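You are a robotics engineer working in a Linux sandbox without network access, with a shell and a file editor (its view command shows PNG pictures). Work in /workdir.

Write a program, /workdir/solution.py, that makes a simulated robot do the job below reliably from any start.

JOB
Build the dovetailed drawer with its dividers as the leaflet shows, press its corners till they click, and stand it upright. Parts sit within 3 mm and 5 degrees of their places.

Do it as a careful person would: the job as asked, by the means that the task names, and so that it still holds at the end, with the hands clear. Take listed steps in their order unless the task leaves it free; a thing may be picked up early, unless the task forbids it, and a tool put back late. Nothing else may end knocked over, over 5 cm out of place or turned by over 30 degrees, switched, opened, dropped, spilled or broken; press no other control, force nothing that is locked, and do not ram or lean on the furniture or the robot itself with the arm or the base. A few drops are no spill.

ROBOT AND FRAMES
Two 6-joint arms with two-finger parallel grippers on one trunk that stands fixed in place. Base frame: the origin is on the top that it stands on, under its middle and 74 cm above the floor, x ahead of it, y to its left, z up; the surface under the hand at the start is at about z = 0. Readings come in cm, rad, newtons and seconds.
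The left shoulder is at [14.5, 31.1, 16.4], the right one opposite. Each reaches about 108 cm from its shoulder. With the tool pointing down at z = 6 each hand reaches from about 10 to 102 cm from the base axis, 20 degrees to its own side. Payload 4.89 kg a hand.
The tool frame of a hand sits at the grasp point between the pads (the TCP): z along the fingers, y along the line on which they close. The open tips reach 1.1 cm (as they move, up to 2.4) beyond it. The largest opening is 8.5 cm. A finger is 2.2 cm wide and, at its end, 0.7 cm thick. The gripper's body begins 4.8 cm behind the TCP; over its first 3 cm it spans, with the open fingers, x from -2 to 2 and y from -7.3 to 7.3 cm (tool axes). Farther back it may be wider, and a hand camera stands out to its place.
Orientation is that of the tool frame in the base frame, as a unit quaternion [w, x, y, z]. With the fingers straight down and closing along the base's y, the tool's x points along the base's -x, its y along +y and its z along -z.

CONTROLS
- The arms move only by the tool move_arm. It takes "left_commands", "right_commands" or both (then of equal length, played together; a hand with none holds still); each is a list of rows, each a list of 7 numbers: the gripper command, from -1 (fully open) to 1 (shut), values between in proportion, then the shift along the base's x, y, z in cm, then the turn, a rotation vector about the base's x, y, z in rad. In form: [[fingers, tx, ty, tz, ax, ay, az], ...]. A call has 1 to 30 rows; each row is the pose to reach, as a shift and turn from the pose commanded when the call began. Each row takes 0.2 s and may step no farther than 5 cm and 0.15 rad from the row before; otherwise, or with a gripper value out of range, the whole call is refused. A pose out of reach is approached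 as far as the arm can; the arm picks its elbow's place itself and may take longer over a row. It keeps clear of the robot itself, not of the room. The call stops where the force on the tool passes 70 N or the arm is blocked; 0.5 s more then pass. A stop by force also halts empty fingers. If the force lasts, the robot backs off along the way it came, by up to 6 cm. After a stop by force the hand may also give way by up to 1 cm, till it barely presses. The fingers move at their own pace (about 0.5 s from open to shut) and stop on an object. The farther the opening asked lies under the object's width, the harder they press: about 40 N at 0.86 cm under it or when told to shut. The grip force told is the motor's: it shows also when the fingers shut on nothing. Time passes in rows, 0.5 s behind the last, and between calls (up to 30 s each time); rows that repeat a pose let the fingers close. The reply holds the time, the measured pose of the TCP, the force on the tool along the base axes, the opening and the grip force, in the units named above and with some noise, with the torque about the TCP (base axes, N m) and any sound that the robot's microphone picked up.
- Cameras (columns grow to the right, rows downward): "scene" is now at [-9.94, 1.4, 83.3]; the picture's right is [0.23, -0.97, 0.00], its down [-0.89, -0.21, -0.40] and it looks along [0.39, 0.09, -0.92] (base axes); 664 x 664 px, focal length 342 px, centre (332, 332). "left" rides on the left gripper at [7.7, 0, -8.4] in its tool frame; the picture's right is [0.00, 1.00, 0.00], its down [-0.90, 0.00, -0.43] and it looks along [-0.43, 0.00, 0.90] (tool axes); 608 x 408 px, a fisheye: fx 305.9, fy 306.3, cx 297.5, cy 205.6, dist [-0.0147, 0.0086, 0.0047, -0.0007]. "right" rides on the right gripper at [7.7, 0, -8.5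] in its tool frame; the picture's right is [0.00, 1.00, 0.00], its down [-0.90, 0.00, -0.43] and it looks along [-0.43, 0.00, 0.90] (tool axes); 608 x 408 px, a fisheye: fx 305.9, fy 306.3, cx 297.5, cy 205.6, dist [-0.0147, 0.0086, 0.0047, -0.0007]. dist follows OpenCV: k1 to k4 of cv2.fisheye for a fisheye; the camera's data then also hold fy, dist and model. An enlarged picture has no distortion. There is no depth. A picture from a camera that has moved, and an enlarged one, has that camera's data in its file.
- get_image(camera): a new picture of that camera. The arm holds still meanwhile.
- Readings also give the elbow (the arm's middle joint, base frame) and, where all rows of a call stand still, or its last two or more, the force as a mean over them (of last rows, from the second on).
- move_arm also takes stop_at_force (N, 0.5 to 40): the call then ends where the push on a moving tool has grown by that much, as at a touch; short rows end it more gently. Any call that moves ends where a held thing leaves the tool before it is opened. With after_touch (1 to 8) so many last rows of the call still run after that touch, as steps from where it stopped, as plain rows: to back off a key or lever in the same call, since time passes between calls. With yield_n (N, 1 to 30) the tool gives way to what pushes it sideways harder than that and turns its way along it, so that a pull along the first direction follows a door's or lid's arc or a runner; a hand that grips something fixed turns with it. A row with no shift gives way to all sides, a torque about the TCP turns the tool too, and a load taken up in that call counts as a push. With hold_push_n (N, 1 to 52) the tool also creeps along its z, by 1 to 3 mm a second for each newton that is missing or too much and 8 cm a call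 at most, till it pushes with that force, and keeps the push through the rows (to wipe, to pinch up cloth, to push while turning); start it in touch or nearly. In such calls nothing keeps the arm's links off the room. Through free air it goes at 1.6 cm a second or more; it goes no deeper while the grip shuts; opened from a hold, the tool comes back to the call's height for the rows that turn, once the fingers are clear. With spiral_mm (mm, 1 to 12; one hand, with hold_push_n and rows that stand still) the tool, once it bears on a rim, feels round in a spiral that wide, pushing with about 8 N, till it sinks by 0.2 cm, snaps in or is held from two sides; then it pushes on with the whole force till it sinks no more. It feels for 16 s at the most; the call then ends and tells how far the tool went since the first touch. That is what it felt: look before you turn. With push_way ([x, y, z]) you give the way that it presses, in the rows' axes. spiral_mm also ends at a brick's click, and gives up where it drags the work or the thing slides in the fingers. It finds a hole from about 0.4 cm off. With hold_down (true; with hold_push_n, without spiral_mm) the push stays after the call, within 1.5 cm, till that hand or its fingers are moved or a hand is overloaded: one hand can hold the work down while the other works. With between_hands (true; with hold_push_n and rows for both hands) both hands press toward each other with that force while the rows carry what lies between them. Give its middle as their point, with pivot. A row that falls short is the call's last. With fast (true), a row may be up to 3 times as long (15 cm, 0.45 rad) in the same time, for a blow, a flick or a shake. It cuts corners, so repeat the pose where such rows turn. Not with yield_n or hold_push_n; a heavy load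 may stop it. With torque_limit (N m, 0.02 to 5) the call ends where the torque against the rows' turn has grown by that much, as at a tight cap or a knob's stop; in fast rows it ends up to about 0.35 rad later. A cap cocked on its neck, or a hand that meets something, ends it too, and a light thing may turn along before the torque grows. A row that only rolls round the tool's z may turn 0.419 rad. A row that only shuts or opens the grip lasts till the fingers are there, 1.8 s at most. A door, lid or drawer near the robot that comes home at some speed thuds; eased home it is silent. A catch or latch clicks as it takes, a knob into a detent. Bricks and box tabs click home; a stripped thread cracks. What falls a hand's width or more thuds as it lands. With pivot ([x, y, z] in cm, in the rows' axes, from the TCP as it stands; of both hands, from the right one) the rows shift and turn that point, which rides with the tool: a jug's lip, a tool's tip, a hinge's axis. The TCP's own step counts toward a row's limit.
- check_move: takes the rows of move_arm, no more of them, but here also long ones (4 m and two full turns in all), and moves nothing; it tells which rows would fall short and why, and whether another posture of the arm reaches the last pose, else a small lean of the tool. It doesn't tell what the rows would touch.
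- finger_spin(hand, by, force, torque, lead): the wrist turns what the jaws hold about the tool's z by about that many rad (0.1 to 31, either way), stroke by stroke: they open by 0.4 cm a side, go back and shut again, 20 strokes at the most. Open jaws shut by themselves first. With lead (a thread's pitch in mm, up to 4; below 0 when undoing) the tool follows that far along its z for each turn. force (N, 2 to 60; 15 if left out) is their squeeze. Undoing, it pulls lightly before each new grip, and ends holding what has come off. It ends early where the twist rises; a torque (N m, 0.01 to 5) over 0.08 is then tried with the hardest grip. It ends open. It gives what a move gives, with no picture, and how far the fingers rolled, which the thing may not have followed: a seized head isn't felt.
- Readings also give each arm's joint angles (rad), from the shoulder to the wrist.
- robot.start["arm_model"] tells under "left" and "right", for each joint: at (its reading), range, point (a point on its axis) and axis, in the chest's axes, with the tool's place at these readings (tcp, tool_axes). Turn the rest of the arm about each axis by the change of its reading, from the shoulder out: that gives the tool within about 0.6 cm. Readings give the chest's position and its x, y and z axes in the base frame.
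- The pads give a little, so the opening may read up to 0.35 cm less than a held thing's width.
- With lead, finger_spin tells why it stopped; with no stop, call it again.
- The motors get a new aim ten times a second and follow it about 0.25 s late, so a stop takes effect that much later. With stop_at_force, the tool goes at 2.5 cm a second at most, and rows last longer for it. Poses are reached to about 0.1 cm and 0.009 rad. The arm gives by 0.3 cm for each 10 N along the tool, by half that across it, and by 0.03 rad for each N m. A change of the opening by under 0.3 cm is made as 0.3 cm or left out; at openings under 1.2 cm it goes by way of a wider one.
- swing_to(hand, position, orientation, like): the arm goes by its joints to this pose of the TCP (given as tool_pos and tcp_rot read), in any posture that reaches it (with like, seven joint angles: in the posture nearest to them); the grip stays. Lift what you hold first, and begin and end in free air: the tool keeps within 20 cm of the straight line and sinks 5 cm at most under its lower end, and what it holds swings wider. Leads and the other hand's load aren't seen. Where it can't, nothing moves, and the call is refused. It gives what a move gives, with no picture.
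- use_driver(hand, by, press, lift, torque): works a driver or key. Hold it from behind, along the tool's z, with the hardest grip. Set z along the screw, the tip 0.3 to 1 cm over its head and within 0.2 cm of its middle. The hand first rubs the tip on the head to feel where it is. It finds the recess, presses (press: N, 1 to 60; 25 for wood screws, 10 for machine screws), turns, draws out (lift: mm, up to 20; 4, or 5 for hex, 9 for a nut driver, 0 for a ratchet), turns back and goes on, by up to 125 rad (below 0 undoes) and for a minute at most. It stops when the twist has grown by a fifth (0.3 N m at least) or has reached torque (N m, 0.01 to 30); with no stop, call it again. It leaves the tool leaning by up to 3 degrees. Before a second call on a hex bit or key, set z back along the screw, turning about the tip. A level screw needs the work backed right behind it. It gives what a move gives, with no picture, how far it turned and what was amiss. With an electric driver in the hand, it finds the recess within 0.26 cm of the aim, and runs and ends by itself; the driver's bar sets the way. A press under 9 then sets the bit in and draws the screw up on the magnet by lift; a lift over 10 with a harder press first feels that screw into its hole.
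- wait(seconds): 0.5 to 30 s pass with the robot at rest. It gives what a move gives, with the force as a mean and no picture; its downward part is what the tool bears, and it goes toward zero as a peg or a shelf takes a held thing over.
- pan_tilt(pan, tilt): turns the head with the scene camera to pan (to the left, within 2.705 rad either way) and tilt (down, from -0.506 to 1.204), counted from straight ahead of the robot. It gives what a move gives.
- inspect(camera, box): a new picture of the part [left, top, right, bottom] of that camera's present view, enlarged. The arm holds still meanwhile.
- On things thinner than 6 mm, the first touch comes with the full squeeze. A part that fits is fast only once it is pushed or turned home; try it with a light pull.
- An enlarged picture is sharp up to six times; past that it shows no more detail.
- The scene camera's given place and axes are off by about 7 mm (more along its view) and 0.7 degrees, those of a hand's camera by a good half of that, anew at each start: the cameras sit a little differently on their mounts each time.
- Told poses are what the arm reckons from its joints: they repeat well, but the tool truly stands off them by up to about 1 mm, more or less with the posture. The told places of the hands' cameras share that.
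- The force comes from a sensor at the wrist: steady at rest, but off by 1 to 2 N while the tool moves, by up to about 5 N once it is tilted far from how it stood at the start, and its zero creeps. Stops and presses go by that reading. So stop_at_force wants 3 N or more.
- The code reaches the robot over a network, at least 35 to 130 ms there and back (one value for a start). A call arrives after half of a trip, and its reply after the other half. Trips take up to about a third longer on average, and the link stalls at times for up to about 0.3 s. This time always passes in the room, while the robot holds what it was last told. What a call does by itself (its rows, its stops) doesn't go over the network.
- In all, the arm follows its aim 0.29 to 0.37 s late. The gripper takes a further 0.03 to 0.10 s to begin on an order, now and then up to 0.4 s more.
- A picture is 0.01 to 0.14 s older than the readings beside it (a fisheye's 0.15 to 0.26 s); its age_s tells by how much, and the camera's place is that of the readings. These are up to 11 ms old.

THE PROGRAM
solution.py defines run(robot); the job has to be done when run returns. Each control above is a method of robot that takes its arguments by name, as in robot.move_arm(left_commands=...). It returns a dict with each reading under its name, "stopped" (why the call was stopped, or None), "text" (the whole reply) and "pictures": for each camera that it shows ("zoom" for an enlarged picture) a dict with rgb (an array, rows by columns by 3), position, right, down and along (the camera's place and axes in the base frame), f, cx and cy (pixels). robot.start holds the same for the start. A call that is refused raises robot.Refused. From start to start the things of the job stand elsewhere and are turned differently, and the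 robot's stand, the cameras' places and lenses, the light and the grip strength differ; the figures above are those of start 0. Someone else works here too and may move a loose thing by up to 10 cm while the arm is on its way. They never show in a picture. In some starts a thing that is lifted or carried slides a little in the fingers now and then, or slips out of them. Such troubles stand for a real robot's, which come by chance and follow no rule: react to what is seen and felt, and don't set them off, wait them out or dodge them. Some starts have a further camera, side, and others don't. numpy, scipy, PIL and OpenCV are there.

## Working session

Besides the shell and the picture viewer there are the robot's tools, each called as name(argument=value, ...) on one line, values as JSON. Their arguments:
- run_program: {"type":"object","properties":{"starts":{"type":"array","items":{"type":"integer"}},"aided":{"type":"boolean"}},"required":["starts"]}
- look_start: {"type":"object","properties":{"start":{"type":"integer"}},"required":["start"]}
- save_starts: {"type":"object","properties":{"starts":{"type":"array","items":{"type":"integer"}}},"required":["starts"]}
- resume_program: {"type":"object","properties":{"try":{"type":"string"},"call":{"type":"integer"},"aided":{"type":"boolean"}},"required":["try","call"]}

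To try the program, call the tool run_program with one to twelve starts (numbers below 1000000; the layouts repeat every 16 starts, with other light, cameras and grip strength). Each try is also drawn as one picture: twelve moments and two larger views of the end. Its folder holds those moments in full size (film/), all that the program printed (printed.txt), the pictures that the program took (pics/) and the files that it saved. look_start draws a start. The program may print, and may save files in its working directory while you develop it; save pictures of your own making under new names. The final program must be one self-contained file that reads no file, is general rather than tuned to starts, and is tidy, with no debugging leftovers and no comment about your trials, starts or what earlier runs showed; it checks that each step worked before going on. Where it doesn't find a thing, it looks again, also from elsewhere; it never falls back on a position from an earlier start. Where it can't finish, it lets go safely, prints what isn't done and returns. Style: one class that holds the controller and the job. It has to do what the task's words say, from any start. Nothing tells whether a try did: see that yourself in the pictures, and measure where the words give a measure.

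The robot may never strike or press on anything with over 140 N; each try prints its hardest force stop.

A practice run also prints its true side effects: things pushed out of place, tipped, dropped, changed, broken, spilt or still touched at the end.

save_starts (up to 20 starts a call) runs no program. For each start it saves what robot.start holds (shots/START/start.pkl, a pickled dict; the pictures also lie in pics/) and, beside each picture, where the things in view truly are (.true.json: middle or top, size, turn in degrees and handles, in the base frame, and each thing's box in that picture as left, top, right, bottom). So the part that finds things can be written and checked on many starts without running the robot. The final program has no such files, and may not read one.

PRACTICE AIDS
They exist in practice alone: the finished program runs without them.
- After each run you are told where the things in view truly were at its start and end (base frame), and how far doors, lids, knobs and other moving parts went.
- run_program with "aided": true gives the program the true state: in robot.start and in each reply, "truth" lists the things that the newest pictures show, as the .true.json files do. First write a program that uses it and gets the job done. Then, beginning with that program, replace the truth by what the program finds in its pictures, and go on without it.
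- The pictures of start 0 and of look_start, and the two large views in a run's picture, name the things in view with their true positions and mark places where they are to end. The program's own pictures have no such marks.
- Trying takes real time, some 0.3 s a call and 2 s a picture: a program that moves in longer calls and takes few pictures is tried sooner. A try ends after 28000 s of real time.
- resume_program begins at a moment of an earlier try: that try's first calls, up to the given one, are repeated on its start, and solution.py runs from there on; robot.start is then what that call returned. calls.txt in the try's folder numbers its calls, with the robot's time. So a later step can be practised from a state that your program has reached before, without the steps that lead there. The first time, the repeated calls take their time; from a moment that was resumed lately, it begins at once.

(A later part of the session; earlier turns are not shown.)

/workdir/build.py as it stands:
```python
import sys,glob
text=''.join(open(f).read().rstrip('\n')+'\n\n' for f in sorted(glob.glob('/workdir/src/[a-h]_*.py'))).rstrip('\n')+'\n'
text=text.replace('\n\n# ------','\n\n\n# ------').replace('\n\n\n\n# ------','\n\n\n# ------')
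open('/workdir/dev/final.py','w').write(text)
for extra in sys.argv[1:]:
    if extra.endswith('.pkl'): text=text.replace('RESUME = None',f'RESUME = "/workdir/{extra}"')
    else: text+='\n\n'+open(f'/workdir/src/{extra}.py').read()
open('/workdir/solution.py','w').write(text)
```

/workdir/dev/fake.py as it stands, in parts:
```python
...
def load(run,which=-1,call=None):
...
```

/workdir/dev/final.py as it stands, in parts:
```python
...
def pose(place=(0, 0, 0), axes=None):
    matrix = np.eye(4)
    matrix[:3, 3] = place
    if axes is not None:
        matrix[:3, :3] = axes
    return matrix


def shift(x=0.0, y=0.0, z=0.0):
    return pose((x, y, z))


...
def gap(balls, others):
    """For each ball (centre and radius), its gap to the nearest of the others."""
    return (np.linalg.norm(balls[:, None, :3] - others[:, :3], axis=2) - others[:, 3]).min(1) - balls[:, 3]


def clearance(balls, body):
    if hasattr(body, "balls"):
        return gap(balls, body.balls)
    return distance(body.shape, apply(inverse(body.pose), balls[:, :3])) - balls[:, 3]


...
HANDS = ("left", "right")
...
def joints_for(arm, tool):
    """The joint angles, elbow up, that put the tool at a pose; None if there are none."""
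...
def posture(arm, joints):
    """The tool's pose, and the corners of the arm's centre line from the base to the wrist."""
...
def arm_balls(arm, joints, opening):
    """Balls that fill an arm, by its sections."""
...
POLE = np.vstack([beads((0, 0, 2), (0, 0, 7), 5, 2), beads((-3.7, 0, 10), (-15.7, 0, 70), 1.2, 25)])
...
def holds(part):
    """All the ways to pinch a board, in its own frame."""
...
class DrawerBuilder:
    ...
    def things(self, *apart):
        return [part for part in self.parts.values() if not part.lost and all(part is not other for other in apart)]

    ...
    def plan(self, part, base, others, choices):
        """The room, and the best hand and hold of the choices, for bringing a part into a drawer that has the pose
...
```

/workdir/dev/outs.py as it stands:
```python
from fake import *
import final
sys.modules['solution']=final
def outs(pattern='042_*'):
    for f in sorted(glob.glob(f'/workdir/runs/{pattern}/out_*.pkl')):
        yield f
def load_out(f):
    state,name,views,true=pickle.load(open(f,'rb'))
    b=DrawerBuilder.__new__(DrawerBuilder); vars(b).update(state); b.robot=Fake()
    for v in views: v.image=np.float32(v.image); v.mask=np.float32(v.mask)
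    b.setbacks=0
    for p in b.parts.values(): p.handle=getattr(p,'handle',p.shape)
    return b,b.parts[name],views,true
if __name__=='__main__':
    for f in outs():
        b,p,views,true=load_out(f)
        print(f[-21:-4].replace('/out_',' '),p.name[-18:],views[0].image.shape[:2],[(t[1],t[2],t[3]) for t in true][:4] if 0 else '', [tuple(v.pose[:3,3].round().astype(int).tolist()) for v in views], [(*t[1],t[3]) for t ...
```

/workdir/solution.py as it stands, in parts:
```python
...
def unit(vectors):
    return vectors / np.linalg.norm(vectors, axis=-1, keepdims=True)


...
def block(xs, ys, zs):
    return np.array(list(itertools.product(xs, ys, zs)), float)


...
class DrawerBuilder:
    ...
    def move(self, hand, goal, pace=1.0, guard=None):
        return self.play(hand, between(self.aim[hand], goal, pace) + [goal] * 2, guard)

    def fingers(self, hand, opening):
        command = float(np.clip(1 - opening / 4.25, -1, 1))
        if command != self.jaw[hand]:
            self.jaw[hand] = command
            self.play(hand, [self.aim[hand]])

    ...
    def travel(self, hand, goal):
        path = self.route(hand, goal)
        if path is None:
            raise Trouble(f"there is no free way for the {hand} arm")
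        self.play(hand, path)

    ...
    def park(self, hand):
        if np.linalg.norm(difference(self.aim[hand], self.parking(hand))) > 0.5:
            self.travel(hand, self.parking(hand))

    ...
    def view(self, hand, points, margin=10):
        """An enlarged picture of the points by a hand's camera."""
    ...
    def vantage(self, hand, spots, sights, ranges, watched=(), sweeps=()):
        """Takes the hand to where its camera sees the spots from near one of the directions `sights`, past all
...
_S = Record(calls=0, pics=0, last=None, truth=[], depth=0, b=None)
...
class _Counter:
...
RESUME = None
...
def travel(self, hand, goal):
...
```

```bash
cd /workdir; cat src/g_job.py; cat src/x_debug.py src/x_drops.py
```

```text
    # ------------------------------------------------------------ the job

    def tipping(self, standing, others):
        """How well the drawer can be laid on its underside from this pose, held by its back, and by which hand."""
        floor = as_balls(apply(standing, FOOTPRINT))
        spare = min([2.0, self.inside_mat(apply(standing, (0, -WIDTH / 2, 0)))[0] - 5, gap(floor, POLE).min() - 4]
                    + [clearance(floor, body).min() - 1 for body in others])
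        tools = [standing @ TIPPING_GRASP @ shift(z=-8)] + [standing @ spin(X, angle) @ TIPPING_GRASP for angle in (0, 45, 90)]
        tools.append(tools[-1] @ shift(z=-6))
        rooms = {hand: min(self.room(hand, tool, bodies, 3.5) for tool in tools) if spare > -1 else spare
                 for hand in HANDS for bodies in [others + self.fixtures(hand)]}
        hand = max(HANDS, key=lambda hand: min(rooms[hand], 2) - np.linalg.norm(self.arms[hand].base - tools[2][:3, 3]) / 100)
        return min(spare, rooms[hand]), hand

    def choose_site(self):
        """The pose on the mat for the left side that leaves the most room to build the drawer and tip it over."""
        side, back, front = self.drawer, self.parts["back"], self.parts["front"]
        frame, rest = union([(side.shape, SAME), (back.shape, SAME)]), self.things(side, back, front)
        middle = min(block(range(10, 60), range(-40, 41), [0]), key=lambda place: -self.inside_mat(place)[0])
        level, sites = Record(shape=side.shape, pose=shift(z=0.2)), [(-0.2, side.pose)]
        for yaw, dx, dy in itertools.product(range(-70, 71, 10), range(-8, 9, 2), range(-10, 11, 2)):
            site = slid(level, middle + (dx, dy, 0.7), yaw)
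            sites.append((0.003 * abs(yaw) + 0.03 * np.linalg.norm(apply(site, (0, -WIDTH / 2, 0)) - middle), site))
        slanted = {wall.name: [hold for hold in holds(wall) if hold.offset == 0 and hold.tool[:3, 2] @ hold.up > -0.8]
                   for wall in (front, back)}

        def gaps(site):
            yield 2.0 if self.inside_mat(apply(site, side.shape.box)).min() > 0.5 else 0.0
            yield self.tipping(site, rest)[0]
            yield self.plan(front, site, rest + [Record(shape=frame, pose=site)], slanted["front"])[0]
            yield self.plan(back, site, rest + [front, Record(shape=side.shape, pose=site)], slanted["back"])[0]

        self.site = roomiest((cost, gaps(site), site) for cost, site in sites)[1]
        if self.site is None:
            raise Trouble("there is no room on the mat to build the drawer")

    def off_site(self):
        return abs(corners(self.drawer) - apply(self.site, self.drawer.shape.box)).max() > 2

    def lay_down(self):
        """Brings the drawer, as far as it is built, to its site."""
        drawer = self.drawer
        if drawer.lost:
            self.find(drawer)
        if self.site is None:
            self.choose_site()
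        if self.off_site():
            hand = self.fetch(drawer, self.site)
            self.travel(hand, shift(z=3.5) @ self.site @ inverse(drawer.grip))
            self.move(hand, shift(z=-0.3) @ self.site @ inverse(drawer.grip), 0.3, guard=5)
            self.release(hand, 8.5)
            drawer.pose, drawer.fallen = self.site, False
            self.spot(hand, drawer)
            if self.off_site():
                raise Trouble(f"the {drawer.name} is not where it was laid")

    def fit_in(self, name):
        """Brings a part over its seat while the other hand watches, and pushes it home."""
        part, drawer, clicks = self.parts.get(name), self.drawer, self.clicks
        if part is None:
            return
        if drawer.lost:
            self.find(drawer)
        if name in WALLS and self.setbacks % 2:
            self.lay_down()
        hand = self.fetch(part, drawer.pose)
        seated = drawer.pose @ part.seat
        ready, tool = shift(z=part.ready) @ seated, seated @ inverse(part.grip)
        self.travel(hand, shift(z=part.ready + 5) @ tool)
        if part.fallen and name in WALLS:
            self.examine(hand, part)
        watched = self.vantage(OTHER[hand], apply(ready, part.keys), part.sights @ ready[:3, :3].T, (19, 23, 28, 34),
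                               [part, drawer], [tool, shift(z=part.ready / 2) @ tool, tool @ shift(z=-6)])
        self.look(hand, part, watched, False)
        if np.linalg.norm(difference(tool, seated @ inverse(part.grip), -15 * Z)[:3]) > 2:
            raise Trouble(f"the {name} has slid in the fingers")
        self.align(hand, part, watched)
        self.sink(hand, part)
        self.press(hand, 8, clicks + (name in WALLS))
        if self.clicks == clicks:
            self.move(hand, self.tool(hand), 0.3)
            self.look(hand, part, watched, False)
            if self.misfit(part)[:, 2].max() > 0.35 or abs(self.misfit(part)).max() > 0.5:
                raise Trouble(f"the {name} does not sit in its place")
        self.members.append((self.parts.pop(name).shape, part.seat))
        drawer.name, drawer.shape, drawer.sure = "drawer", union(self.members), 0.5
        drawer.handle = part.shape if name == "right side" else drawer.handle
        self.release(hand, part.width + part.slack + 0.5 * (part.width > 1))

    def press_corners(self):
        """Presses each end of the right side, and through its wall the corner below, till all has clicked."""
        drawer = self.drawer
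        if drawer.lost:
            self.find(drawer)
        for count, x in enumerate((8.2, -8.2) * 2):
            if count > 1 and self.clicks >= CLICKS:
                return
            options = [(hand, pinch((x, HEIGHT / 2, WIDTH), yaw, 0, 0)) for hand in HANDS for yaw in (0, 180, 90, -90)]
            hand, tool = max(options, key=lambda option: min(
                3, self.room(option[0], drawer.pose @ option[1], self.things(drawer), 0, handled=[drawer]))
                - np.linalg.norm(difference(self.aim[option[0]], drawer.pose @ option[1]) * [1, 1, 1, 9, 9, 9]) / 100)
            self.park(OTHER[hand])
            self.fingers(hand, 8.5)
            self.travel(hand, shift(z=7) @ drawer.pose @ tool)
            self.spot(hand, drawer)
            self.touch(hand, drawer.pose @ tool)
            self.press(hand, 25, CLICKS, 0.4)
            self.move(hand, shift(z=5) @ drawer.pose @ tool, 0.5)

    def stand_upright(self):
        """Takes the drawer by its back and tips it over its lower edge, after carrying it clear if need be."""
        drawer = self.drawer
        if drawer.lost:
            self.find(drawer)
        if drawer.pose[2, 1] > 0.9:
            return
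        if self.setbacks % 2:
            self.lay_down()
        others = self.things(drawer)
        offset = max(block(range(-12, 13, 3), range(-12, 13, 3), [0]), key=lambda offset: min(
            self.tipping(pose(offset) @ drawer.pose, others)[0], 0.5) - 0.02 * np.linalg.norm(offset))
        spare, hand = self.tipping(pose(offset) @ drawer.pose, others)
        if spare < (-0.5 if self.setbacks else 0.1):
            raise Trouble("there is no room to tip the drawer over")
        self.park(OTHER[hand])
        self.fingers(hand, 3.5)
        self.travel(hand, drawer.pose @ TIPPING_GRASP @ shift(z=-8))
        self.spot(hand, drawer)
        self.move(hand, drawer.pose @ TIPPING_GRASP @ shift(z=-4))
        if self.move(hand, drawer.pose @ TIPPING_GRASP, 0.4, guard=6):
            raise Trouble("the fingers did not get round the back")
        self.fingers(hand, 0)
        if abs(self.opening(hand) - BACK.thick) > 0.35:
            self.fingers(hand, 3.5)
            raise Trouble("the fingers did not get hold of the back")
        drawer.grip, drawer.width, drawer.origin = inverse(self.tool(hand)) @ drawer.pose, BACK.thick, drawer.pose
        self.held[hand] = drawer
        standing, lift, angle = pose(offset) @ drawer.pose, 0.1, 0
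        if offset.any():
            self.move(hand, shift(z=1.2) @ self.aim[hand], 0.3)
            self.move(hand, pose(offset) @ self.aim[hand], 0.5, guard=15)
            self.move(hand, standing @ inverse(drawer.grip), 0.2, guard=8)
        while angle < 90:
            goal = shift(z=lift) @ standing @ spin(X, angle + 15) @ inverse(drawer.grip)
            if not self.move(hand, goal, 0.8, guard=12):
                angle += 15
            elif lift < 0.8:
                lift += 0.15
            else:
                raise Trouble("the drawer does not tip over")
        self.move(hand, shift(z=-lift - 0.1) @ self.aim[hand], 0.1, guard=6)
        self.release(hand, 3.5)
        drawer.pose = standing @ spin(X, 90)
        self.check_drawer()

    def check_drawer(self):
        """Sees from above that the drawer, with all that is in it so far, stands as it should."""
        if not self.locate(self.drawer, self.overview(centre(self.drawer))):
            raise Trouble("the drawer does not stand as it should")

    def recover(self):
        """Backs the hands away from the work; a held part stays in the hand."""
        for hand, part in self.held.items():
            if part is self.drawer and len(self.members) > 1:
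                self.move(hand, shift(z=-7) @ self.aim[hand], 0.3, guard=6)
                part.lost = part.fallen = True
                self.release(hand, 3.5)
            elif part:
                lowest = apply(part.pose, part.shape.points)[:, 2].min()
                top = apply(self.drawer.pose, self.drawer.shape.points)[:, 2].max() if part is not self.drawer else 0
                self.move(hand, shift(z=np.clip(min(top, part.ready + 20) + 3 - lowest, 0, part.ready + 3)) @ self.aim[hand], 0.5, guard=20)
            elif self.aim[hand][2, 3] < 25:
                self.back_off(hand)

    def let_go(self):
        """Sets down what is still held near where it came from, and takes the hands away."""
        for hand, part in self.held.items():
            if part:
                self.park(OTHER[hand])
                ways = part.origin @ inverse(part.grip), pose((apply(part.origin, part.shape.middle) - centre(part)) * [1, 1, 0]) @ self.aim[hand]
                self.play(hand, self.route(hand, shift(z=6) @ ways[0]) or self.route(hand, ways[1]) or [])
                self.move(hand, shift(z=-0.3 - corners(part)[:, 2].min()) @ self.aim[hand], 0.3, guard=5)
                self.release(hand, part.width + part.slack)
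        for hand in sorted(HANDS, key=lambda hand: -self.aim[hand][2, 3]):
            self.park(hand)

    def attempt(self, step, *arguments):
        try:
            step(*arguments)
        except (Trouble, self.robot.Refused) as trouble:
            print(f"{self.now['clock']:.0f} s: {trouble}")
            return False
        return True

    def persist(self, step, *arguments):
        """Tries a step till it works; False if it does not."""
        for self.setbacks in range(8):
            if self.attempt(step, *arguments):
                return True
            self.attempt(self.recover)
        return False

    def build(self):
        steps = [("find the parts", self.survey)]
        steps += [(f"calibrate the {hand} camera", self.calibrate, hand) for hand in HANDS[::-1]]
        steps += [("lay the left side on the mat", self.lay_down)]
        steps += [(f"fit the {name}", self.fit_in, name) for name in WALLS + ("bottom", "right side")]
        steps += [("press the corners", self.press_corners), ("stand the drawer upright", self.stand_upright)]
        steps += [(f"fit the {name}", self.fit_in, name) for name in self.parts if "divider" in name]
        steps += [("check the drawer", self.check_drawer)]
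        while steps and self.persist(*steps[0][1:]):
            steps.pop(0)
        undone = [step[0] for step in steps] + ["make the corners click"] * (self.clicks < CLICKS)
        undone += ["take the hands away"] * (not self.persist(self.let_go))
        print("Not done: " + "; ".join(undone) if undone else "The drawer is built and stands upright.")


def run(robot):
    DrawerBuilder(robot).build()
import resource as _res, time as _time, pickle as _pickle, traceback as _tb, sys as _sys
np.set_printoptions(precision=2, suppress=True, linewidth=200)
_log = open('log.txt', 'w')
_S = Record(calls=0, pics=0, last=None, truth=[], depth=0, b=None)
def LOG(*a):
    print(f"[{_S.calls} t{_S.b.now['clock']:.0f} c{_time.process_time():.0f}]", *a, file=_log, flush=True)
class _Counter:
    def __init__(self, robot): self._r = robot
    def __getattr__(self, k):
        v = getattr(self._r, k)
        if k in ('start', 'Refused') or not callable(v): return v
        def call(**kw):
            _S.calls += 1
            r = v(**kw)
            if r.get('heard') or r.get('stopped'): LOG('   reply', r.get('heard'), '|', str(r.get('stopped'))[11:75])
            if r.get('truth'): _S.truth = r['truth']
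            return r
        return call
def _overlay(view, bodies, scenery=()):
    im = np.clip(view.image * float(np.clip(110 / view.image.mean(), 1, 2.5)), 0, 255).astype(np.uint8)
    cols = [(0, 255, 255), (255, 0, 255), (255, 255, 0), (0, 255, 0), (80, 120, 255), (255, 80, 80)]
    for i, b in enumerate(bodies):
        e = visible_edges(view, b, list(bodies) + list(scenery))
        for p, n, r in zip(e.pixels, e.normals, e.reach):
            t = np.array([-n[1], n[0]]) * r * 0.45
            cv2.line(im, tuple(((p - t) * 16).astype(int).tolist()), tuple(((p + t) * 16).astype(int).tolist()), cols[i % 6], 1, cv2.LINE_AA, 4)
    return im
def _save(tag, views, bodies, scenery=()):
    for k, v in enumerate(views):
        cv2.imwrite(f"d{_S.calls:04d}_{tag.replace(' ', '_')}_{k}.jpg", _overlay(v, bodies, scenery)[..., ::-1], [cv2.IMWRITE_JPEG_QUALITY, 88])
def _where(b):
    return f"{centre(b)} x{heading(b.pose[:3, 0]):.1f} y{heading(b.pose[:3, 1]):.1f} up{b.pose[2, :3]}"
_fit = fit
def fit(views, bodies, scenery=(), *a, **k):
    _S.last = views, bodies, scenery
    return _fit(views, bodies, scenery, *a, **k)
def _wrap(name, after=None, before=None):
    old = getattr(DrawerBuilder, name)
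    def new(self, *a, **k):
        r = None
        if before: before(self, *a, **k)
        try:
            r = old(self, *a, **k)
            return r
        finally:
            if after:
                try: after(self, r, *a, **k)
                except Exception: LOG('dbg', _tb.format_exc()[-300:])
    new.__name__ = name
    setattr(DrawerBuilder, name, new)
def _a_spot(self, r, hand, part, *a, **k):
    LOG(f"spot {hand} {part.name} {_where(part)} share {part.share:.2f} seen {part.seen}")
    _save('spot_' + part.name, *_S.last)
def _a_look(self, r, hand, part, watched, close):
    LOG(f"look {part.name} close {close} share {part.share:.2f}/{self.drawer.share:.2f} misfit {self.misfit(part).ravel()}")
    _save('look_' + part.name, *_S.last)
def _a_locate(self, r, part, views):
    LOG(f"locate {part.name} views {len(views)} {_where(part)} merit {part.merit:.2f} ok {r}")
    if views and (not r or len(views) == 1): _save('locate_' + part.name, views[-1:], self.group(part))
def _a_cal(self, r, hand):
    LOG(f"calibrate {hand} share {self.drawer.share:.2f} mount {difference(SAME, self.cameras[hand].pose) * [1, 1, 1, 57, 57, 57]} side {_where(self.drawer)}")
def _a_fetch(self, r, part, base):
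    if r:
        t = self.tool(r); p = base @ part.seat @ inverse(part.grip)
        LOG(f"fetched {part.name} by {r} width {self.opening(r):.2f} along {t[:3, 2]} place {p[:3, 3]} along {p[:3, 2]}")
def _a_vantage(self, r, hand, *a, **k):
    LOG(f"vantage {hand} {r} {self.tool(hand)[:3, 3]} along {self.tool(hand)[:3, 2]}")
def _a_site(self, r):
    LOG('site', None if self.site is None else _where(Record(pose=self.site, shape=self.drawer.shape)), 'same' if self.site is self.drawer.pose else '')
def _a_sink(self, r, hand, part):
    LOG('sunk', self.misfit(part).ravel(), 'force', self.force(hand))
def _a_press(self, r, hand, *a, **k):
    LOG('pressed', a, 'force', self.force(hand), 'clicks', self.clicks, 'z', f"{self.tool(hand)[2, 3]:.2f}", self.misfit(self.held[hand]).ravel() if self.held[hand] else '')
def _b_persist(self, step, *a):
    LOG('STEP', step.__name__, *a, 'rss', _res.getrusage(0).ru_maxrss // 1024)
    with open(f'state_{_S.calls:04d}.pkl', 'wb') as f:
        _pickle.dump(({k: v for k, v in vars(self).items() if k != 'robot'}, _S.done), f)
def _a_persist(self, r, step, *a):
    _S.done += 1
_wrap('spot', _a_spot); _wrap('look', _a_look); _wrap('locate', _a_locate); _wrap('calibrate', _a_cal)
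_wrap('fetch', _a_fetch); _wrap('vantage', _a_vantage); _wrap('choose_site', _a_site); _wrap('sink', _a_sink); _wrap('press', _a_press)
_wrap('persist', _a_persist, _b_persist)
_tinit = Trouble.__init__
def _trouble(self, *a):
    LOG('TROUBLE', *a, '<', ' < '.join(f.name for f in _tb.extract_stack()[::-1][1:9] if f.name != 'new'))
    _tinit(self, *a)
Trouble.__init__ = _trouble
def _a_pick_out(self, r, part, views):
    t = _S.truth['things'] if isinstance(_S.truth, dict) else _S.truth
    true = [(x['name'], x['centre'], x['yaw'], x['tilt']) for x in t or [] if part.name.split()[-1] in x['name'] and part.name.split()[-2:][0] in x['name']]
    LOG(f"pick_out {part.name} views {len(views)} {_where(part)} ok {r} TRUE {true}")
    _save('out_' + part.name, views, [part], self.things(part))
    with open(f'out_{_S.calls:04d}.pkl', 'wb') as f:
        for v in views: v.maps = {}
        _pickle.dump(({k: v for k, v in vars(self).items() if k != 'robot'}, part.name, [Record(**{**vars(v), 'image': np.float16(v.image), 'mask': np.uint8(v.mask)}) for v in views], true), f)
def _a_clasp(self, r, hand, part, hold):
    t = self.tool(hand)
    LOG(f"clasp {hand} {part.name} hold w{hold.width:.1f} o{hold.offset} lean {np.degrees(np.arccos(-hold.tool[:3, 2] @ hold.up)):.0f} at {t[:3, 3]} along {t[:3, 2]} opening {self.opening(hand):.2f} force {self.force(hand)}")
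def _b_gauge(self, hand, part, *a):
    _S.pose = part.pose
def _a_gauge(self, r, hand, part, views, far, beside=()):
    d = difference(_S.pose, part.pose, part.shape.middle)
    if not beside or far > 2: LOG(f"gauge {part.name} share {part.share:.2f} seen {part.seen} slid {np.linalg.norm(d[:3]):.2f} cm {np.degrees(np.linalg.norm(d[3:])):.1f} deg")
    if not beside: _save('gauge_' + part.name, views, [part])
_wrap('pick_out', _a_pick_out); _wrap('clasp', _a_clasp); _wrap('gauge', _a_gauge, _b_gauge)
def _a_examine(self, r, hand, part):
    LOG('examined', part.name); _save('examine_' + part.name, _S.last[0], [part])
def _a_drag(self, r, part):
    LOG('dragged', part.name, {h: self.aim[h][:3, 3] for h in HANDS})
_wrap('examine', _a_examine); _wrap('drag', _a_drag)
RESUME = None
def run(robot):
    _S.done = 0
    if RESUME:
        b = DrawerBuilder.__new__(DrawerBuilder)
        state, done = _pickle.load(open(RESUME, 'rb'))
        vars(b).update(state); b.robot = _Counter(robot); b.now = robot.start
        _S.calls = int(RESUME[-8:-4])
        names = dict(b.parts)
        skip, old = [done], DrawerBuilder.persist
        if done > 8: skip[0] -= sum(n not in b.parts for n in make_parts() if 'divider' in n)
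        def persist(self, *a):
            if skip[0]:
                skip[0] -= 1
                return True
            return old(self, *a)
        DrawerBuilder.persist = persist
        _S.done = done
    else:
        b = DrawerBuilder(_Counter(robot))
    _S.b = b
    b.build()
    LOG('END')
import os as _os
_N = int(_os.getcwd().split('start')[-1]) if 'start' in _os.getcwd() else 0
_rng = np.random.default_rng(_N)
_dropped = set()
def DROP(name):
    return name in ('left side', 'back', 'front', 'right side') if _N % 4 == 0 else 'divider' in name or _N % 4 == 3 and name == 'bottom'
_travel = DrawerBuilder.travel
def travel(self, hand, goal):
    part = self.held[hand]
    if part and part.name not in _dropped and DROP(part.name):
        _dropped.add(part.name)
        path = self.route(hand, goal)
        k = int(_rng.integers(1, min(len(path), 32)))
        self.play(hand, path[:k])
        LOG('DROP', part.name, 'row', k, 'of', len(path), centre(part))
        self.jaw[hand] = float(np.clip(1 - (part.width + 1) / 4.25, -1, 1))
        self.play(hand, path[k:k + 2])
        self.fingers(hand, 0)
    if _N % 4 == 1 and (part and part.name == 'front' or not part and len(self.members) == 5 and self.clicks == 3 and abs(self.opening(hand) - 3.5) < 0.2) and len(self.members) not in _dropped:
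        _dropped.add(len(self.members))
        self.site = slid(Record(pose=self.site, shape=self.members[0][0]), apply(self.site, self.members[0][0].middle) + (1, 2.5 * (-1) ** len(self.members), 0), 4)
        self.park(hand)
        raise Trouble('fake move')
    _travel(self, hand, goal)
DrawerBuilder.travel = travel
_retrieve = DrawerBuilder.retrieve
def retrieve(self, part, place):
    part.looks = getattr(part, 'looks', 0) + 1
    if part.looks > 4: raise Trouble('enough looks')
    return _retrieve(self, part, place)
DrawerBuilder.retrieve = retrieve
_persist = DrawerBuilder.persist
def persist(self, step, *a):
    ok = _persist(self, step, *a)
    if not ok and a and 'divider' in a[0]:
        LOG('GAVE UP', a)
        _persist(self, self.let_go)
        return True
    return ok
DrawerBuilder.persist = persist
```

```bash
cd /workdir; cat dev/lg.sh dev/fake.py; grep -n "blocked" runs/043_start72/printed.txt | head -3; grep -n -B12 -A3 "blocked" runs/043_start72/log.txt | head -40 | cut -c1-260; ls runs/043_start72 | head -60
```

```text
#!/bin/bash
# lg.sh RUN FROM TO
awk -v a=$2 -v b=$3 '{n=substr($1,2)+0; if(n>=a&&n<=b) print}' /workdir/runs/$1/log.txt | grep -v "vantage\|changed by as much" | sed 's/ c[0-9]*\]/]/; s/  */ /g; s/ < persist.*//; s/\[ /[/g' | cut -c1-${4:-190}
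from lab import *
import time
class Fake:
    Refused=KeyError
def load(run,which=-1,call=None):
    fs=sorted(glob.glob(f'/workdir/runs/{run}/state_*.pkl'))
    import final,sys
    sys.modules['solution']=final
    f=fs[which] if call is None else f'/workdir/runs/{run}/state_{call:04d}.pkl'
    state,done=pickle.load(open(f,'rb'))
    b=DrawerBuilder.__new__(DrawerBuilder); vars(b).update(state); b.robot=Fake()
    fresh=make_parts()
    for n,p in b.parts.items():
        if not hasattr(p,'slack'): p.slack,p.bite,p.fallen=fresh[n].slack,fresh[n].bite,False
    b.setbacks=0
    for n,p in b.parts.items():
        p.ruddy=fresh[n].ruddy; p.handle=getattr(p,'handle',fresh[n].shape if n!='left side' or len(b.members)<5 else fresh['right side'].shape)
    def play(hand,path,guard=None):
        if path:
            b.aim[hand]=path[-1]; q=Rotation.from_matrix(path[-1][:3,:3]).as_quat()
            b.now={**b.now,hand+'_tool_pos':path[-1][:3,3],hand+'_tcp_rot':np.roll(q,1)}
            b.now[hand+'_gripper_width']=max((1-b.jaw[hand])*4.25,0)
            for h,p in b.held.items():
                if p: p.pose=b.tool(h)@p.grip
            b.rows=getattr(b,'rows',0)+len(path)
    b.play=play
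    return b
60-[125 t368 c57] examined back
61-[126 t376 c59] vantage right True [ 45.61 -13.03  17.48] along [-0.38  0.63 -0.68]
62-[128 t376 c60] gauge back share 0.83 seen 275 slid 0.44 cm 0.6 deg
63-[128 t376 c60] look back close False share 0.83/0.94 misfit [0.07 0.12 5.94 0.12 0.12 5.94]
64-[137 t391 c62] look back close True share 0.85/0.93 misfit [-0.   -0.01  1.39 -0.01 -0.02  1.39]
65-[138 t391 c62]    reply None | row 12 (left hand): the force on the tool changed by as much as 
66-[138 t396 c62] sunk [ 0.01 -0.01  0.15 -0.   -0.02  0.15] force [0.3 1.1 0.7]
67-[141 t399 c62]    reply snap | 
68-[141 t401 c62] pressed (8, 1) force [-0.26  3.68 12.05] clicks 1 z 10.71 [0.07 0.02 0.04 0.04 0.02 0.04]
69-[144 t407 c62] STEP fit_in front rss 277
70-[150 t425 c62] spot right front [16.25 10.38  0.68] x24.4 y87.1 up[-1.  0.  0.] share 0.89 seen 92
71-[152 t428 c63] spot right front [16.47 10.38  0.69] x139.3 y87.0 up[-1.  0. -0.] share 0.63 seen 180
72:[153 t428 c63]    reply None | row 10 (right hand): the arm was blocked (forearm on something o
73-[153 t432 c63] TROUBLE the fingers did not get round the front < clasp < pick_up < fetch < fit_in < attempt < persist
74-[153 t432 c63] clasp right front hold w5.6 o0 lean 45 at [17.2  10.54  4.36] along [-0.7   0.04 -0.72] opening 6.83 force [-0.92  1.33  1.48]
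75-[156 t437 c63] spot right front [16.35 10.38  0.7 ] x114.9 y87.1 up[-1.  0. -0.] share 0.92 seen 90
76-[158 t440 c63] spot right front [16.46 10.38  0.71] x138.5 y87.0 up[-1.  0. -0.] share 0.64 seen 180
77:[159 t440 c63]    reply None | row 10 (right hand): the arm was blocked (forearm on something o
78-[159 t443 c63] TROUBLE the fingers did not get round the front < clasp < pick_up < fetch < fit_in < attempt < persist
79-[159 t443 c63] clasp right front hold w5.6 o0 lean 45 at [17.29 10.47  4.38] along [-0.7   0.05 -0.71] opening 6.83 force [-0.89  0.59  1.68]
80-[162 t449 c63] spot right front [16.42 10.41  0.71] x130.2 y87.0 up[-1.  0. -0.] share 0.88 seen 90
81-[164 t452 c63] spot right front [16.47 10.37  0.72] x135.0 y87.0 up[-1.  0. -0.] share 0.65 seen 180
82:[165 t452 c63]    reply None | row 10 (right hand): the arm was blocked (forearm on something o
83-[165 t455 c63] TROUBLE the fingers did not get round the front < clasp < pick_up < fetch < fit_in < attempt < persist
84-[165 t455 c63] clasp right front hold w5.6 o0 lean 45 at [17.29 10.45  4.35] along [-0.7   0.05 -0.72] opening 6.83 force [-1.    1.11  1.17]
85-[168 t460 c64] spot right front [16.49 10.4   0.7 ] x140.9 y87.0 up[-1.  0. -0.] share 0.88 seen 90
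86-[170 t463 c64] spot right front [16.46 10.39  0.7 ] x130.7 y87.0 up[-1.  0. -0.] share 0.64 seen 179
87:[171 t463 c64]    reply None | row 10 (right hand): the arm was blocked (forearm on something o
88-[171 t466 c64] TROUBLE the fingers did not get round the front < clasp < pick_up < fetch < fit_in < attempt < persist
89-[171 t466 c64] clasp right front hold w5.6 o0 lean 45 at [17.36 10.47  4.34] along [-0.7   0.05 -0.71] opening 6.83 force [-0.88  1.1   1.17]
90-[174 t472 c64] spot right front [16.41 10.38  0.7 ] x125.0 y87.0 up[-1.  0. -0.] share 0.90 seen 90
91-[176 t475 c64] spot right front [16.45 10.38  0.69] x130.5 y87.0 up[-1.  0. -0.] share 0.65 seen 181
92:[177 t475 c64]    reply None | row 11 (right hand): the arm was blocked (forearm on something o
93-[177 t478 c64] TROUBLE the fingers did not get round the front < clasp < pick_up < fetch < fit_in < attempt < persist
94-[177 t478 c64] clasp right front hold w5.6 o0 lean 45 at [17.3  10.43  4.37] along [-0.7   0.05 -0.71] opening 6.83 force [-1.17  0.93  0.97]
95-[180 t484 c65] spot right front [16.43 10.41  0.69] x132.9 y87.0 up[-1.  0. -0.] share 0.89 seen 90
96-[182 t487 c65] spot right front [16.46 10.38  0.68] x138.6 y87.0 up[-1.  0. -0.] share 0.65 seen 179
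97:[183 t487 c65]    reply None | row 11 (right hand): the arm was blocked (forearm on something o
98-[183 t490 c65] TROUBLE the fingers did not get round the front < clasp < pick_up < fetch < fit_in < attempt < persist
99-[183 t490 c65] clasp right front hold w5.6 o0 lean 45 at [17.28 10.48  4.28] along [-0.7   0.05 -0.71] opening 6.83 force [-1.53  0.84  1.91]
calls.txt
d0018_locate_leaflet_0.jpg
d0045_spot_left_side_0.jpg
d0047_spot_left_side_0.jpg
d0059_out_left_side_0.jpg
d0059_out_left_side_1.jpg
d0059_out_left_side_2.jpg
d0063_spot_left_side_0.jpg
d0065_spot_left_side_0.jpg
d0073_out_left_side_0.jpg
d0073_out_left_side_1.jpg
d0073_out_left_side_2.jpg
d0076_spot_left_side_0.jpg
d0078_spot_left_side_0.jpg
d0087_spot_left_side_0.jpg
d0092_spot_back_0.jpg
d0094_spot_back_0.jpg
d0110_out_back_0.jpg
d0110_out_back_1.jpg
d0110_out_back_2.jpg
d0116_spot_back_0.jpg
d0118_spot_back_0.jpg
d0125_examine_back_0.jpg
d0125_examine_back_1.jpg
d0128_look_back_0.jpg
d0128_look_back_1.jpg
d0137_look_back_0.jpg
d0137_look_back_1.jpg
d0137_look_back_2.jpg
d0137_look_back_3.jpg
d0150_spot_front_0.jpg
d0152_spot_front_0.jpg
d0156_spot_front_0.jpg
d0158_spot_front_0.jpg
d0162_spot_front_0.jpg
d0164_spot_front_0.jpg
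d0168_spot_front_0.jpg
d0170_spot_front_0.jpg
d0174_spot_front_0.jpg
d0176_spot_front_0.jpg
d0180_spot_front_0.jpg
d0182_spot_front_0.jpg
d0186_spot_front_0.jpg
d0188_spot_front_0.jpg
d0192_spot_front_0.jpg
d0194_spot_front_0.jpg
film
film.png
log.txt
out_0059.pkl
out_0073.pkl
out_0110.pkl
pics
printed.txt
solution.py
state_0000.pkl
state_0018.pkl
state_0028.pkl
state_0040.pkl
state_0087.pkl
```

```bash
cd /workdir; sed -n 150,156p runs/043_start72/calls.txt | cut -c1-400; ls runs/043_start72/film; cat runs/043_start72/printed.txt | head -20; cat dev/t5.py | head -30
```

```text
150 425.3 s inspect
151 428.1 s move_arm
152 428.2 s inspect
153 431.7 s move_arm
154 435.3 s move_arm
155 437.0 s move_arm
156 437.1 s inspect
00_0s.png
01_23s.png
02_67s.png
03_97s.png
04_122s.png
05_156s.png
06_187s.png
07_244s.png
08_291s.png
09_376s.png
10_440s.png
11_530s.png
161 s: the left side slipped out of the fingers
199 s: the left side is not where it was
287 s: the back slipped out of the fingers
432 s: the fingers did not get round the front
443 s: the fingers did not get round the front
455 s: the fingers did not get round the front
466 s: the fingers did not get round the front
478 s: the fingers did not get round the front
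490 s: the fingers did not get round the front
502 s: the fingers did not get round the front
514 s: the fingers did not get round the front
Not done: fit the front; fit the bottom; fit the right side; press the corners; stand the drawer upright; fit the first long divider; fit the second long divider; fit the first short divider; fit the second short divider; check the drawer; make the corners click
from outs import *
res=pickle.load(open('found.pkl','rb'))
seen=[]
for f,pz in res.items():
    b,p,views,true=load_out(f)
    p.pose=pz; p.lost=False; p.tries=0
    if any(np.linalg.norm(centre(p)-c)<0.5 for c in seen): continue
    seen.append(centre(p))
    out=[]
    for slack in (p.slack,1.0):
      p.slack=slack
      for base in (b.drawer.pose,None):
        t=time.time(); spare,ch=b.plan(p,base,b.things(p),list(holds(p)))
        out.append(f"{spare:.1f} "+(f"{ch[0][0]} w{ch[1].width:.1f} o{ch[1].offset} l{np.degrees(np.arccos(-ch[1].tool[:3,2]@ch[1].up)):.0f}" if ch else '-'))
    print(f[-15:-4].replace('/out_',' '),p.name[-13:],centre(p).round(0),out)
```

View /workdir/runs/043_start72/film.png

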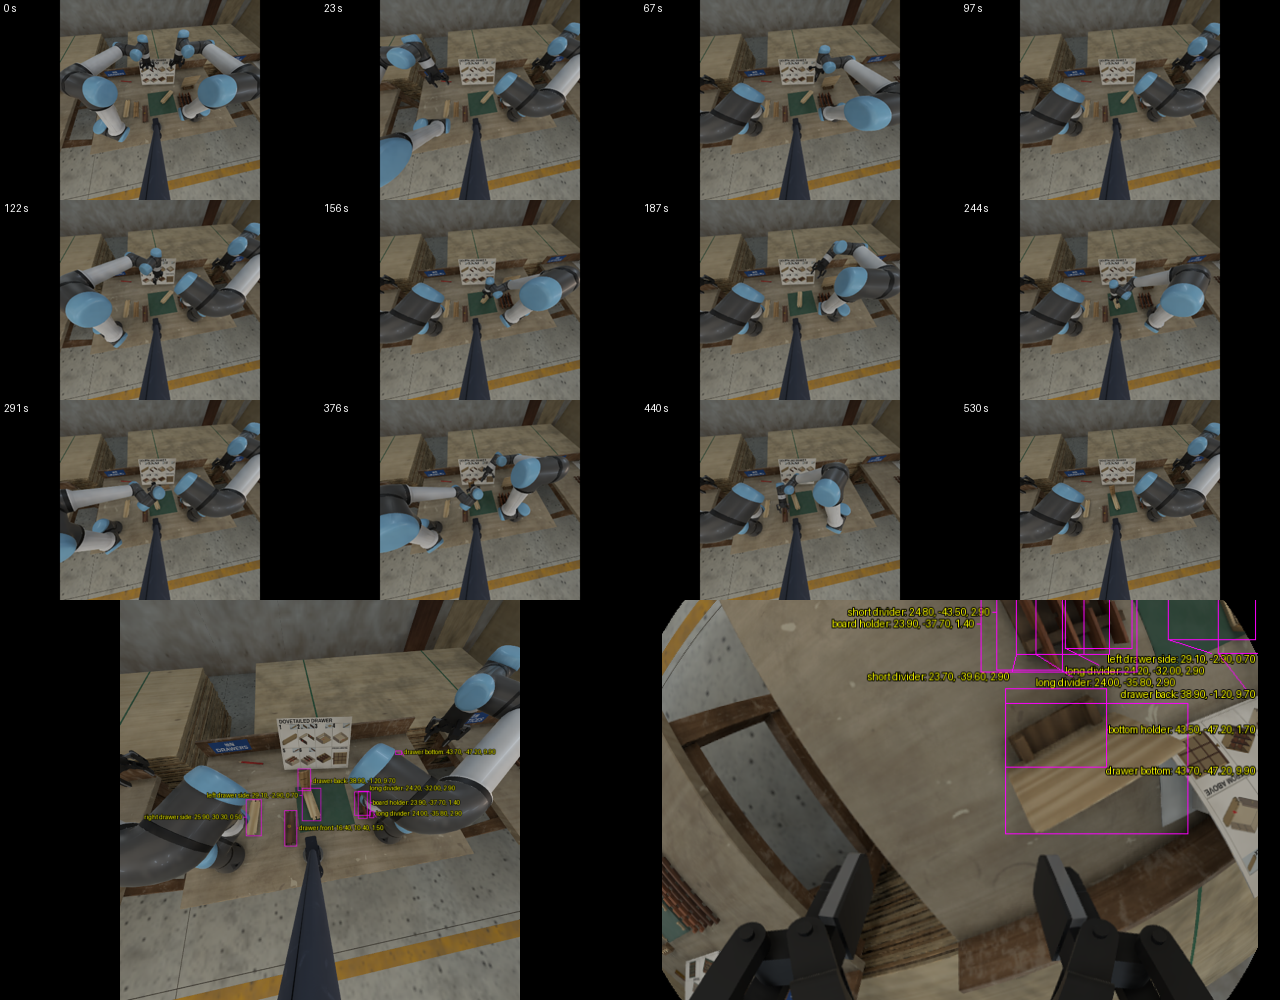

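```bash
cd /workdir; python3 build.py; cd dev; cat > t10.py <<'E'
from fake import *
b=load('043_start72',call=144)
p=b.parts['front']
spare,(hand,hold)=b.plan(p,b.drawer.pose,b.things(p),list(holds(p)))
print(spare,hand)
tool=p.pose@hold.tool
print(tool.round(2))
for dz in (0,1,2):
    t=shift(z=dz)@tool
    j=joints_for(b.arms[hand],t); print(j.round(2), posture(b.arms[hand],j)[1].round(1))
    for n,balls in vars(arm_balls(b.arms[hand],j,6.8)).items():
        print(n,{x.name:round(clearance(balls,x).min(),1) for x in b.things() if clearance(balls,x).min()<6}, round(gap(balls,POLE).min(),1))
E
python3 t10.py; grep -rh "blocked" ../runs/*/printed.txt | cut -d: -f2- | sed 's/row [0-9]*//' | sort | uniq -c | sort -rn | head -20 | cut -c1-300
```

```text
0.7483852726042315 right
[[ 0.71 -0.03 -0.71 17.59]
 [-0.02 -1.    0.02 10.45]
 [-0.71 -0.   -0.71  2.29]
 [ 0.    0.    0.    1.  ]]
[ 0.84  0.54  1.82  1.79  1.   -2.44] [[  6.  -42.   16.4]
 [ -4.  -33.   16.4]
 [ 10.7 -16.7  52.8]
 [ 20.7 -25.7  52.8]
 [ 39.   -5.3  24.8]
 [ 29.1   3.7  24.8]
 [ 34.7   9.9  19.4]]
root {'first long divider': np.float64(5.0), 'second long divider': np.float64(2.2), 'first short divider': np.float64(3.5), 'second short divider': np.float64(3.5), 'rack': np.float64(4.9)} 20.4
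forearm {'drawer': np.float64(1.3)} 20.4
wrist {'drawer': np.float64(1.7)} 24.1
camera {'front': np.float64(1.2)} 22.8
palm {'drawer': np.float64(5.5), 'front': np.float64(1.4)} 16.8
fingers {'drawer': np.float64(5.1), 'front': np.float64(0.0)} 12.0
[ 0.84  0.52  1.82  1.77  1.   -2.44] [[  6.  -42.   16.4]
 [ -4.  -33.   16.4]
 [ 10.3 -17.2  53.2]
 [ 20.3 -26.2  53.2]
 [ 39.   -5.3  25.8]
 [ 29.1   3.7  25.8]
 [ 34.7   9.9  20.4]]
root {'first long divider': np.float64(5.0), 'second long divider': np.float64(2.2), 'first short divider': np.float64(3.5), 'second short divider': np.float64(3.5), 'rack': np.float64(4.9)} 20.5
forearm {'drawer': np.float64(2.3)} 20.4
wrist {'drawer': np.float64(2.4)} 24.3
camera {'front': np.float64(1.5)} 22.8
palm {'drawer': np.float64(5.5), 'front': np.float64(2.4)} 16.9
fingers {'drawer': np.float64(5.1), 'front': np.float64(0.4)} 12.1
[ 0.84  0.51  1.81  1.75  1.   -2.44] [[  6.  -42.   16.4]
 [ -4.  -33.   16.4]
 [  9.9 -17.7  53.5]
 [ 19.8 -26.6  53.5]
 [ 39.   -5.3  26.8]
 [ 29.1   3.7  26.8]
 [ 34.7   9.9  21.4]]
root {'first long divider': np.float64(5.0), 'second long divider': np.float64(2.2), 'first short divider': np.float64(3.5), 'second short divider': np.float64(3.5), 'rack': np.float64(4.9)} 20.6
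forearm {'drawer': np.float64(3.3)} 20.4
wrist {'drawer': np.float64(3.1)} 24.6
camera {'front': np.float64(1.5)} 22.9
palm {'drawer': np.float64(5.5), 'front': np.float64(3.4)} 17.0
fingers {'drawer': np.float64(5.3), 'front': np.float64(1.1)} 12.1
      2  the arm was blocked (hand on something outside); the commanded pose is now the measured one
```

View /workdir/runs/043_start72/film/10_440s.png

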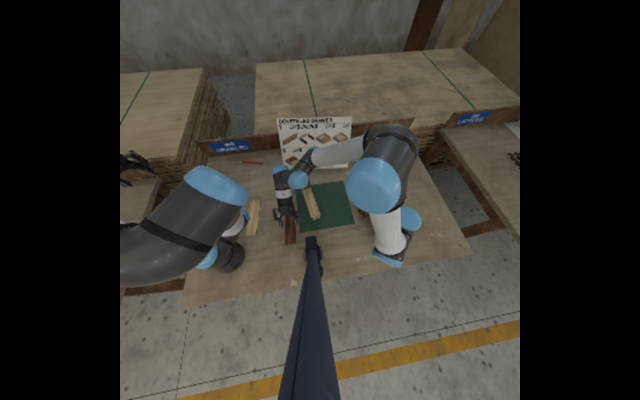

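```bash
cd /workdir/dev; cat > t11.py <<'E'
from fake import *
import glob
bad=0
for f in sorted(glob.glob('/workdir/runs/043_start72/state_*.pkl')):
    b=load('043_start72',call=int(f[-8:-4]))
    for h in HANDS:
        j=joints_for(b.arms[h],b.tool(h)); r=np.array(b.now[h+'_joint angles'])
        print(f[-8:-4],h,j.round(2),r.round(2), b.now[h+'_elbow'], posture(b.arms[h],j)[1][2:4].round(1).tolist())
E
python3 t11.py
```

```text
0000 left [0.49 0.37 1.4  1.77 1.57 0.49] [0.49 0.37 0.   1.4  1.77 1.57 0.49] [19.2, 34.19, 56.11] [[13.2, 23.0, 56.1], [19.5, 34.8, 56.1]]
0000 right [ 0.01 -0.07  1.83  1.76  1.57  0.01] [ 0.01 -0.07  0.    1.83  1.76  1.57  0.01] [2.91, -41.3, 58.78] [[2.8, -28.6, 58.8], [2.9, -42.0, 58.8]]
0018 left [-0.98 -0.45  1.9   1.45  1.57 -0.46] [-0.98 -0.45  0.    1.9   1.45  1.57 -0.46] [-3.61, 26.29, 54.69] [[7.0, 19.2, 54.7], [-4.2, 26.7, 54.7]]
0018 right [-0.15 -0.18  1.67  1.32  1.7  -0.13] [-0.15 -0.18  0.    1.67  1.32  1.7  -0.13] [-1.42, -40.21, 58.2] [[0.6, -27.6, 58.2], [-1.5, -40.9, 58.2]]
0028 left [-0.98 -0.45  1.9   1.45  1.57 -0.46] [-0.98 -0.45  0.    1.9   1.45  1.57 -0.46] [-3.61, 26.29, 54.69] [[7.0, 19.2, 54.7], [-4.2, 26.7, 54.7]]
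0028 right [ 0.04 -0.64  2.32  1.68  1.57 -2.05] [ 0.04 -0.64  0.    2.31  1.68  1.57 -2.05] [-19.29, -42.21, 50.6] [[-19.7, -29.6, 50.6], [-19.2, -43.0, 50.6]]
0040 left [0.89 0.14 1.75 1.88 1.57 1.59] [0.89 0.13 0.   1.75 1.88 1.57 1.59] [9.11, 37.11, 58.49] [[-0.8, 29.1, 58.5], [9.7, 37.5, 58.5]]
0040 right [-0.99 -0.45  1.91  1.45  1.57 -0.46] [-0.99 -0.45  0.    1.9   1.45  1.57 -0.46] [-3.59, -26.21, 54.71] [[7.0, -19.2, 54.7], [-4.2, -26.6, 54.7]]
0087 left [-0.98 -0.44  1.9   1.45  1.57 -0.46] [-0.98 -0.44  0.    1.9   1.45  1.57 -0.46] [-3.59, 26.41, 54.8] [[7.0, 19.4, 54.8], [-4.1, 26.8, 54.8]]
0087 right [0.73 0.09 2.21 2.31 1.57 0.56] [0.74 0.09 0.   2.21 2.31 1.57 0.56] [8.5, -38.81, 58.71] [[-0.0, -29.4, 58.7], [8.9, -39.4, 58.7]]
0144 left [1.09 0.24 2.15 2.69 2.32 1.14] [1.09 0.24 0.   2.15 2.69 2.32 1.14] [10.2, 32.59, 57.61] [[-1.1, 26.7, 57.7], [10.8, 32.9, 57.7]]
0144 right [ 0.01  0.14  1.96  1.6   0.88 -1.33] [ 0.    0.14  0.    1.96  1.6   0.88 -1.33] [12.09, -41.29, 58.5] [[12.0, -28.6, 58.5], [12.1, -42.0, 58.5]]
0196 left [-0.98 -0.45  1.9   1.45  1.57 -0.46] [-0.98 -0.44  0.    1.9   1.45  1.57 -0.46] [-3.6, 26.4, 54.79] [[7.0, 19.3, 54.8], [-4.1, 26.7, 54.8]]
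0196 right [ 0.78  0.46  1.75  1.63  1.01 -2.48] [ 0.78  0.46  0.    1.74  1.63  1.02 -2.48] [18.89, -28.21, 54.49] [[10.0, -19.2, 54.5], [19.4, -28.7, 54.5]]
```

```bash
cd /workdir; cat > src/x_probe.py <<'E'
def run(robot):
    b = DrawerBuilder.__new__(DrawerBuilder)
    state, done = _pickle.load(open(RESUME, 'rb'))
    vars(b).update(state); b.robot = _Counter(robot); b.now = robot.start; _S.b = b
    p = b.parts['front']
    spare, (hand, hold) = b.plan(p, b.drawer.pose, b.things(p), list(holds(p)))
    b.park('left'); b.fingers(hand, hold.opening)
    tool = p.pose @ hold.tool
    b.travel(hand, shift(z=8) @ tool)
    spot = np.array([[39, -3, 22.]])
    print(b.vantage('left', spot, unit(np.array([[0.6, 0.8, 0.15]])), (28, 34, 40), b.things(), [tool]))
    for dz in (5, 4, 3.5, 3, 2.5, 2, 1.5, 1, 0.5, 0):
        try:
            b.move(hand, shift(z=dz) @ tool, 0.3)
        except Trouble as t:
            print(b.now['text'])
            break
        finally:
            j = np.array(b.now[hand + '_joint angles'])[[0, 1, 3, 4, 5, 6]]
            print(dz, b.tool(hand)[:3, 3], j, posture(b.arms[hand], j)[1][4])
        if dz in (4, 2.5, 2, 1): b.view('left', spot + block((-12, 12), (-12, 12), (-12, 12)))
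    b.view('left', spot + block((-12, 12), (-12, 12), (-12, 12)))
    b.move(hand, shift(z=8) @ tool, 0.5)
E
python3 build.py x_debug runs/043_start72/state_0144.pkl x_probe; grep -n "^RESUME" solution.py
```

```text
1912:RESUME = "/workdir/runs/043_start72/state_0144.pkl"
```

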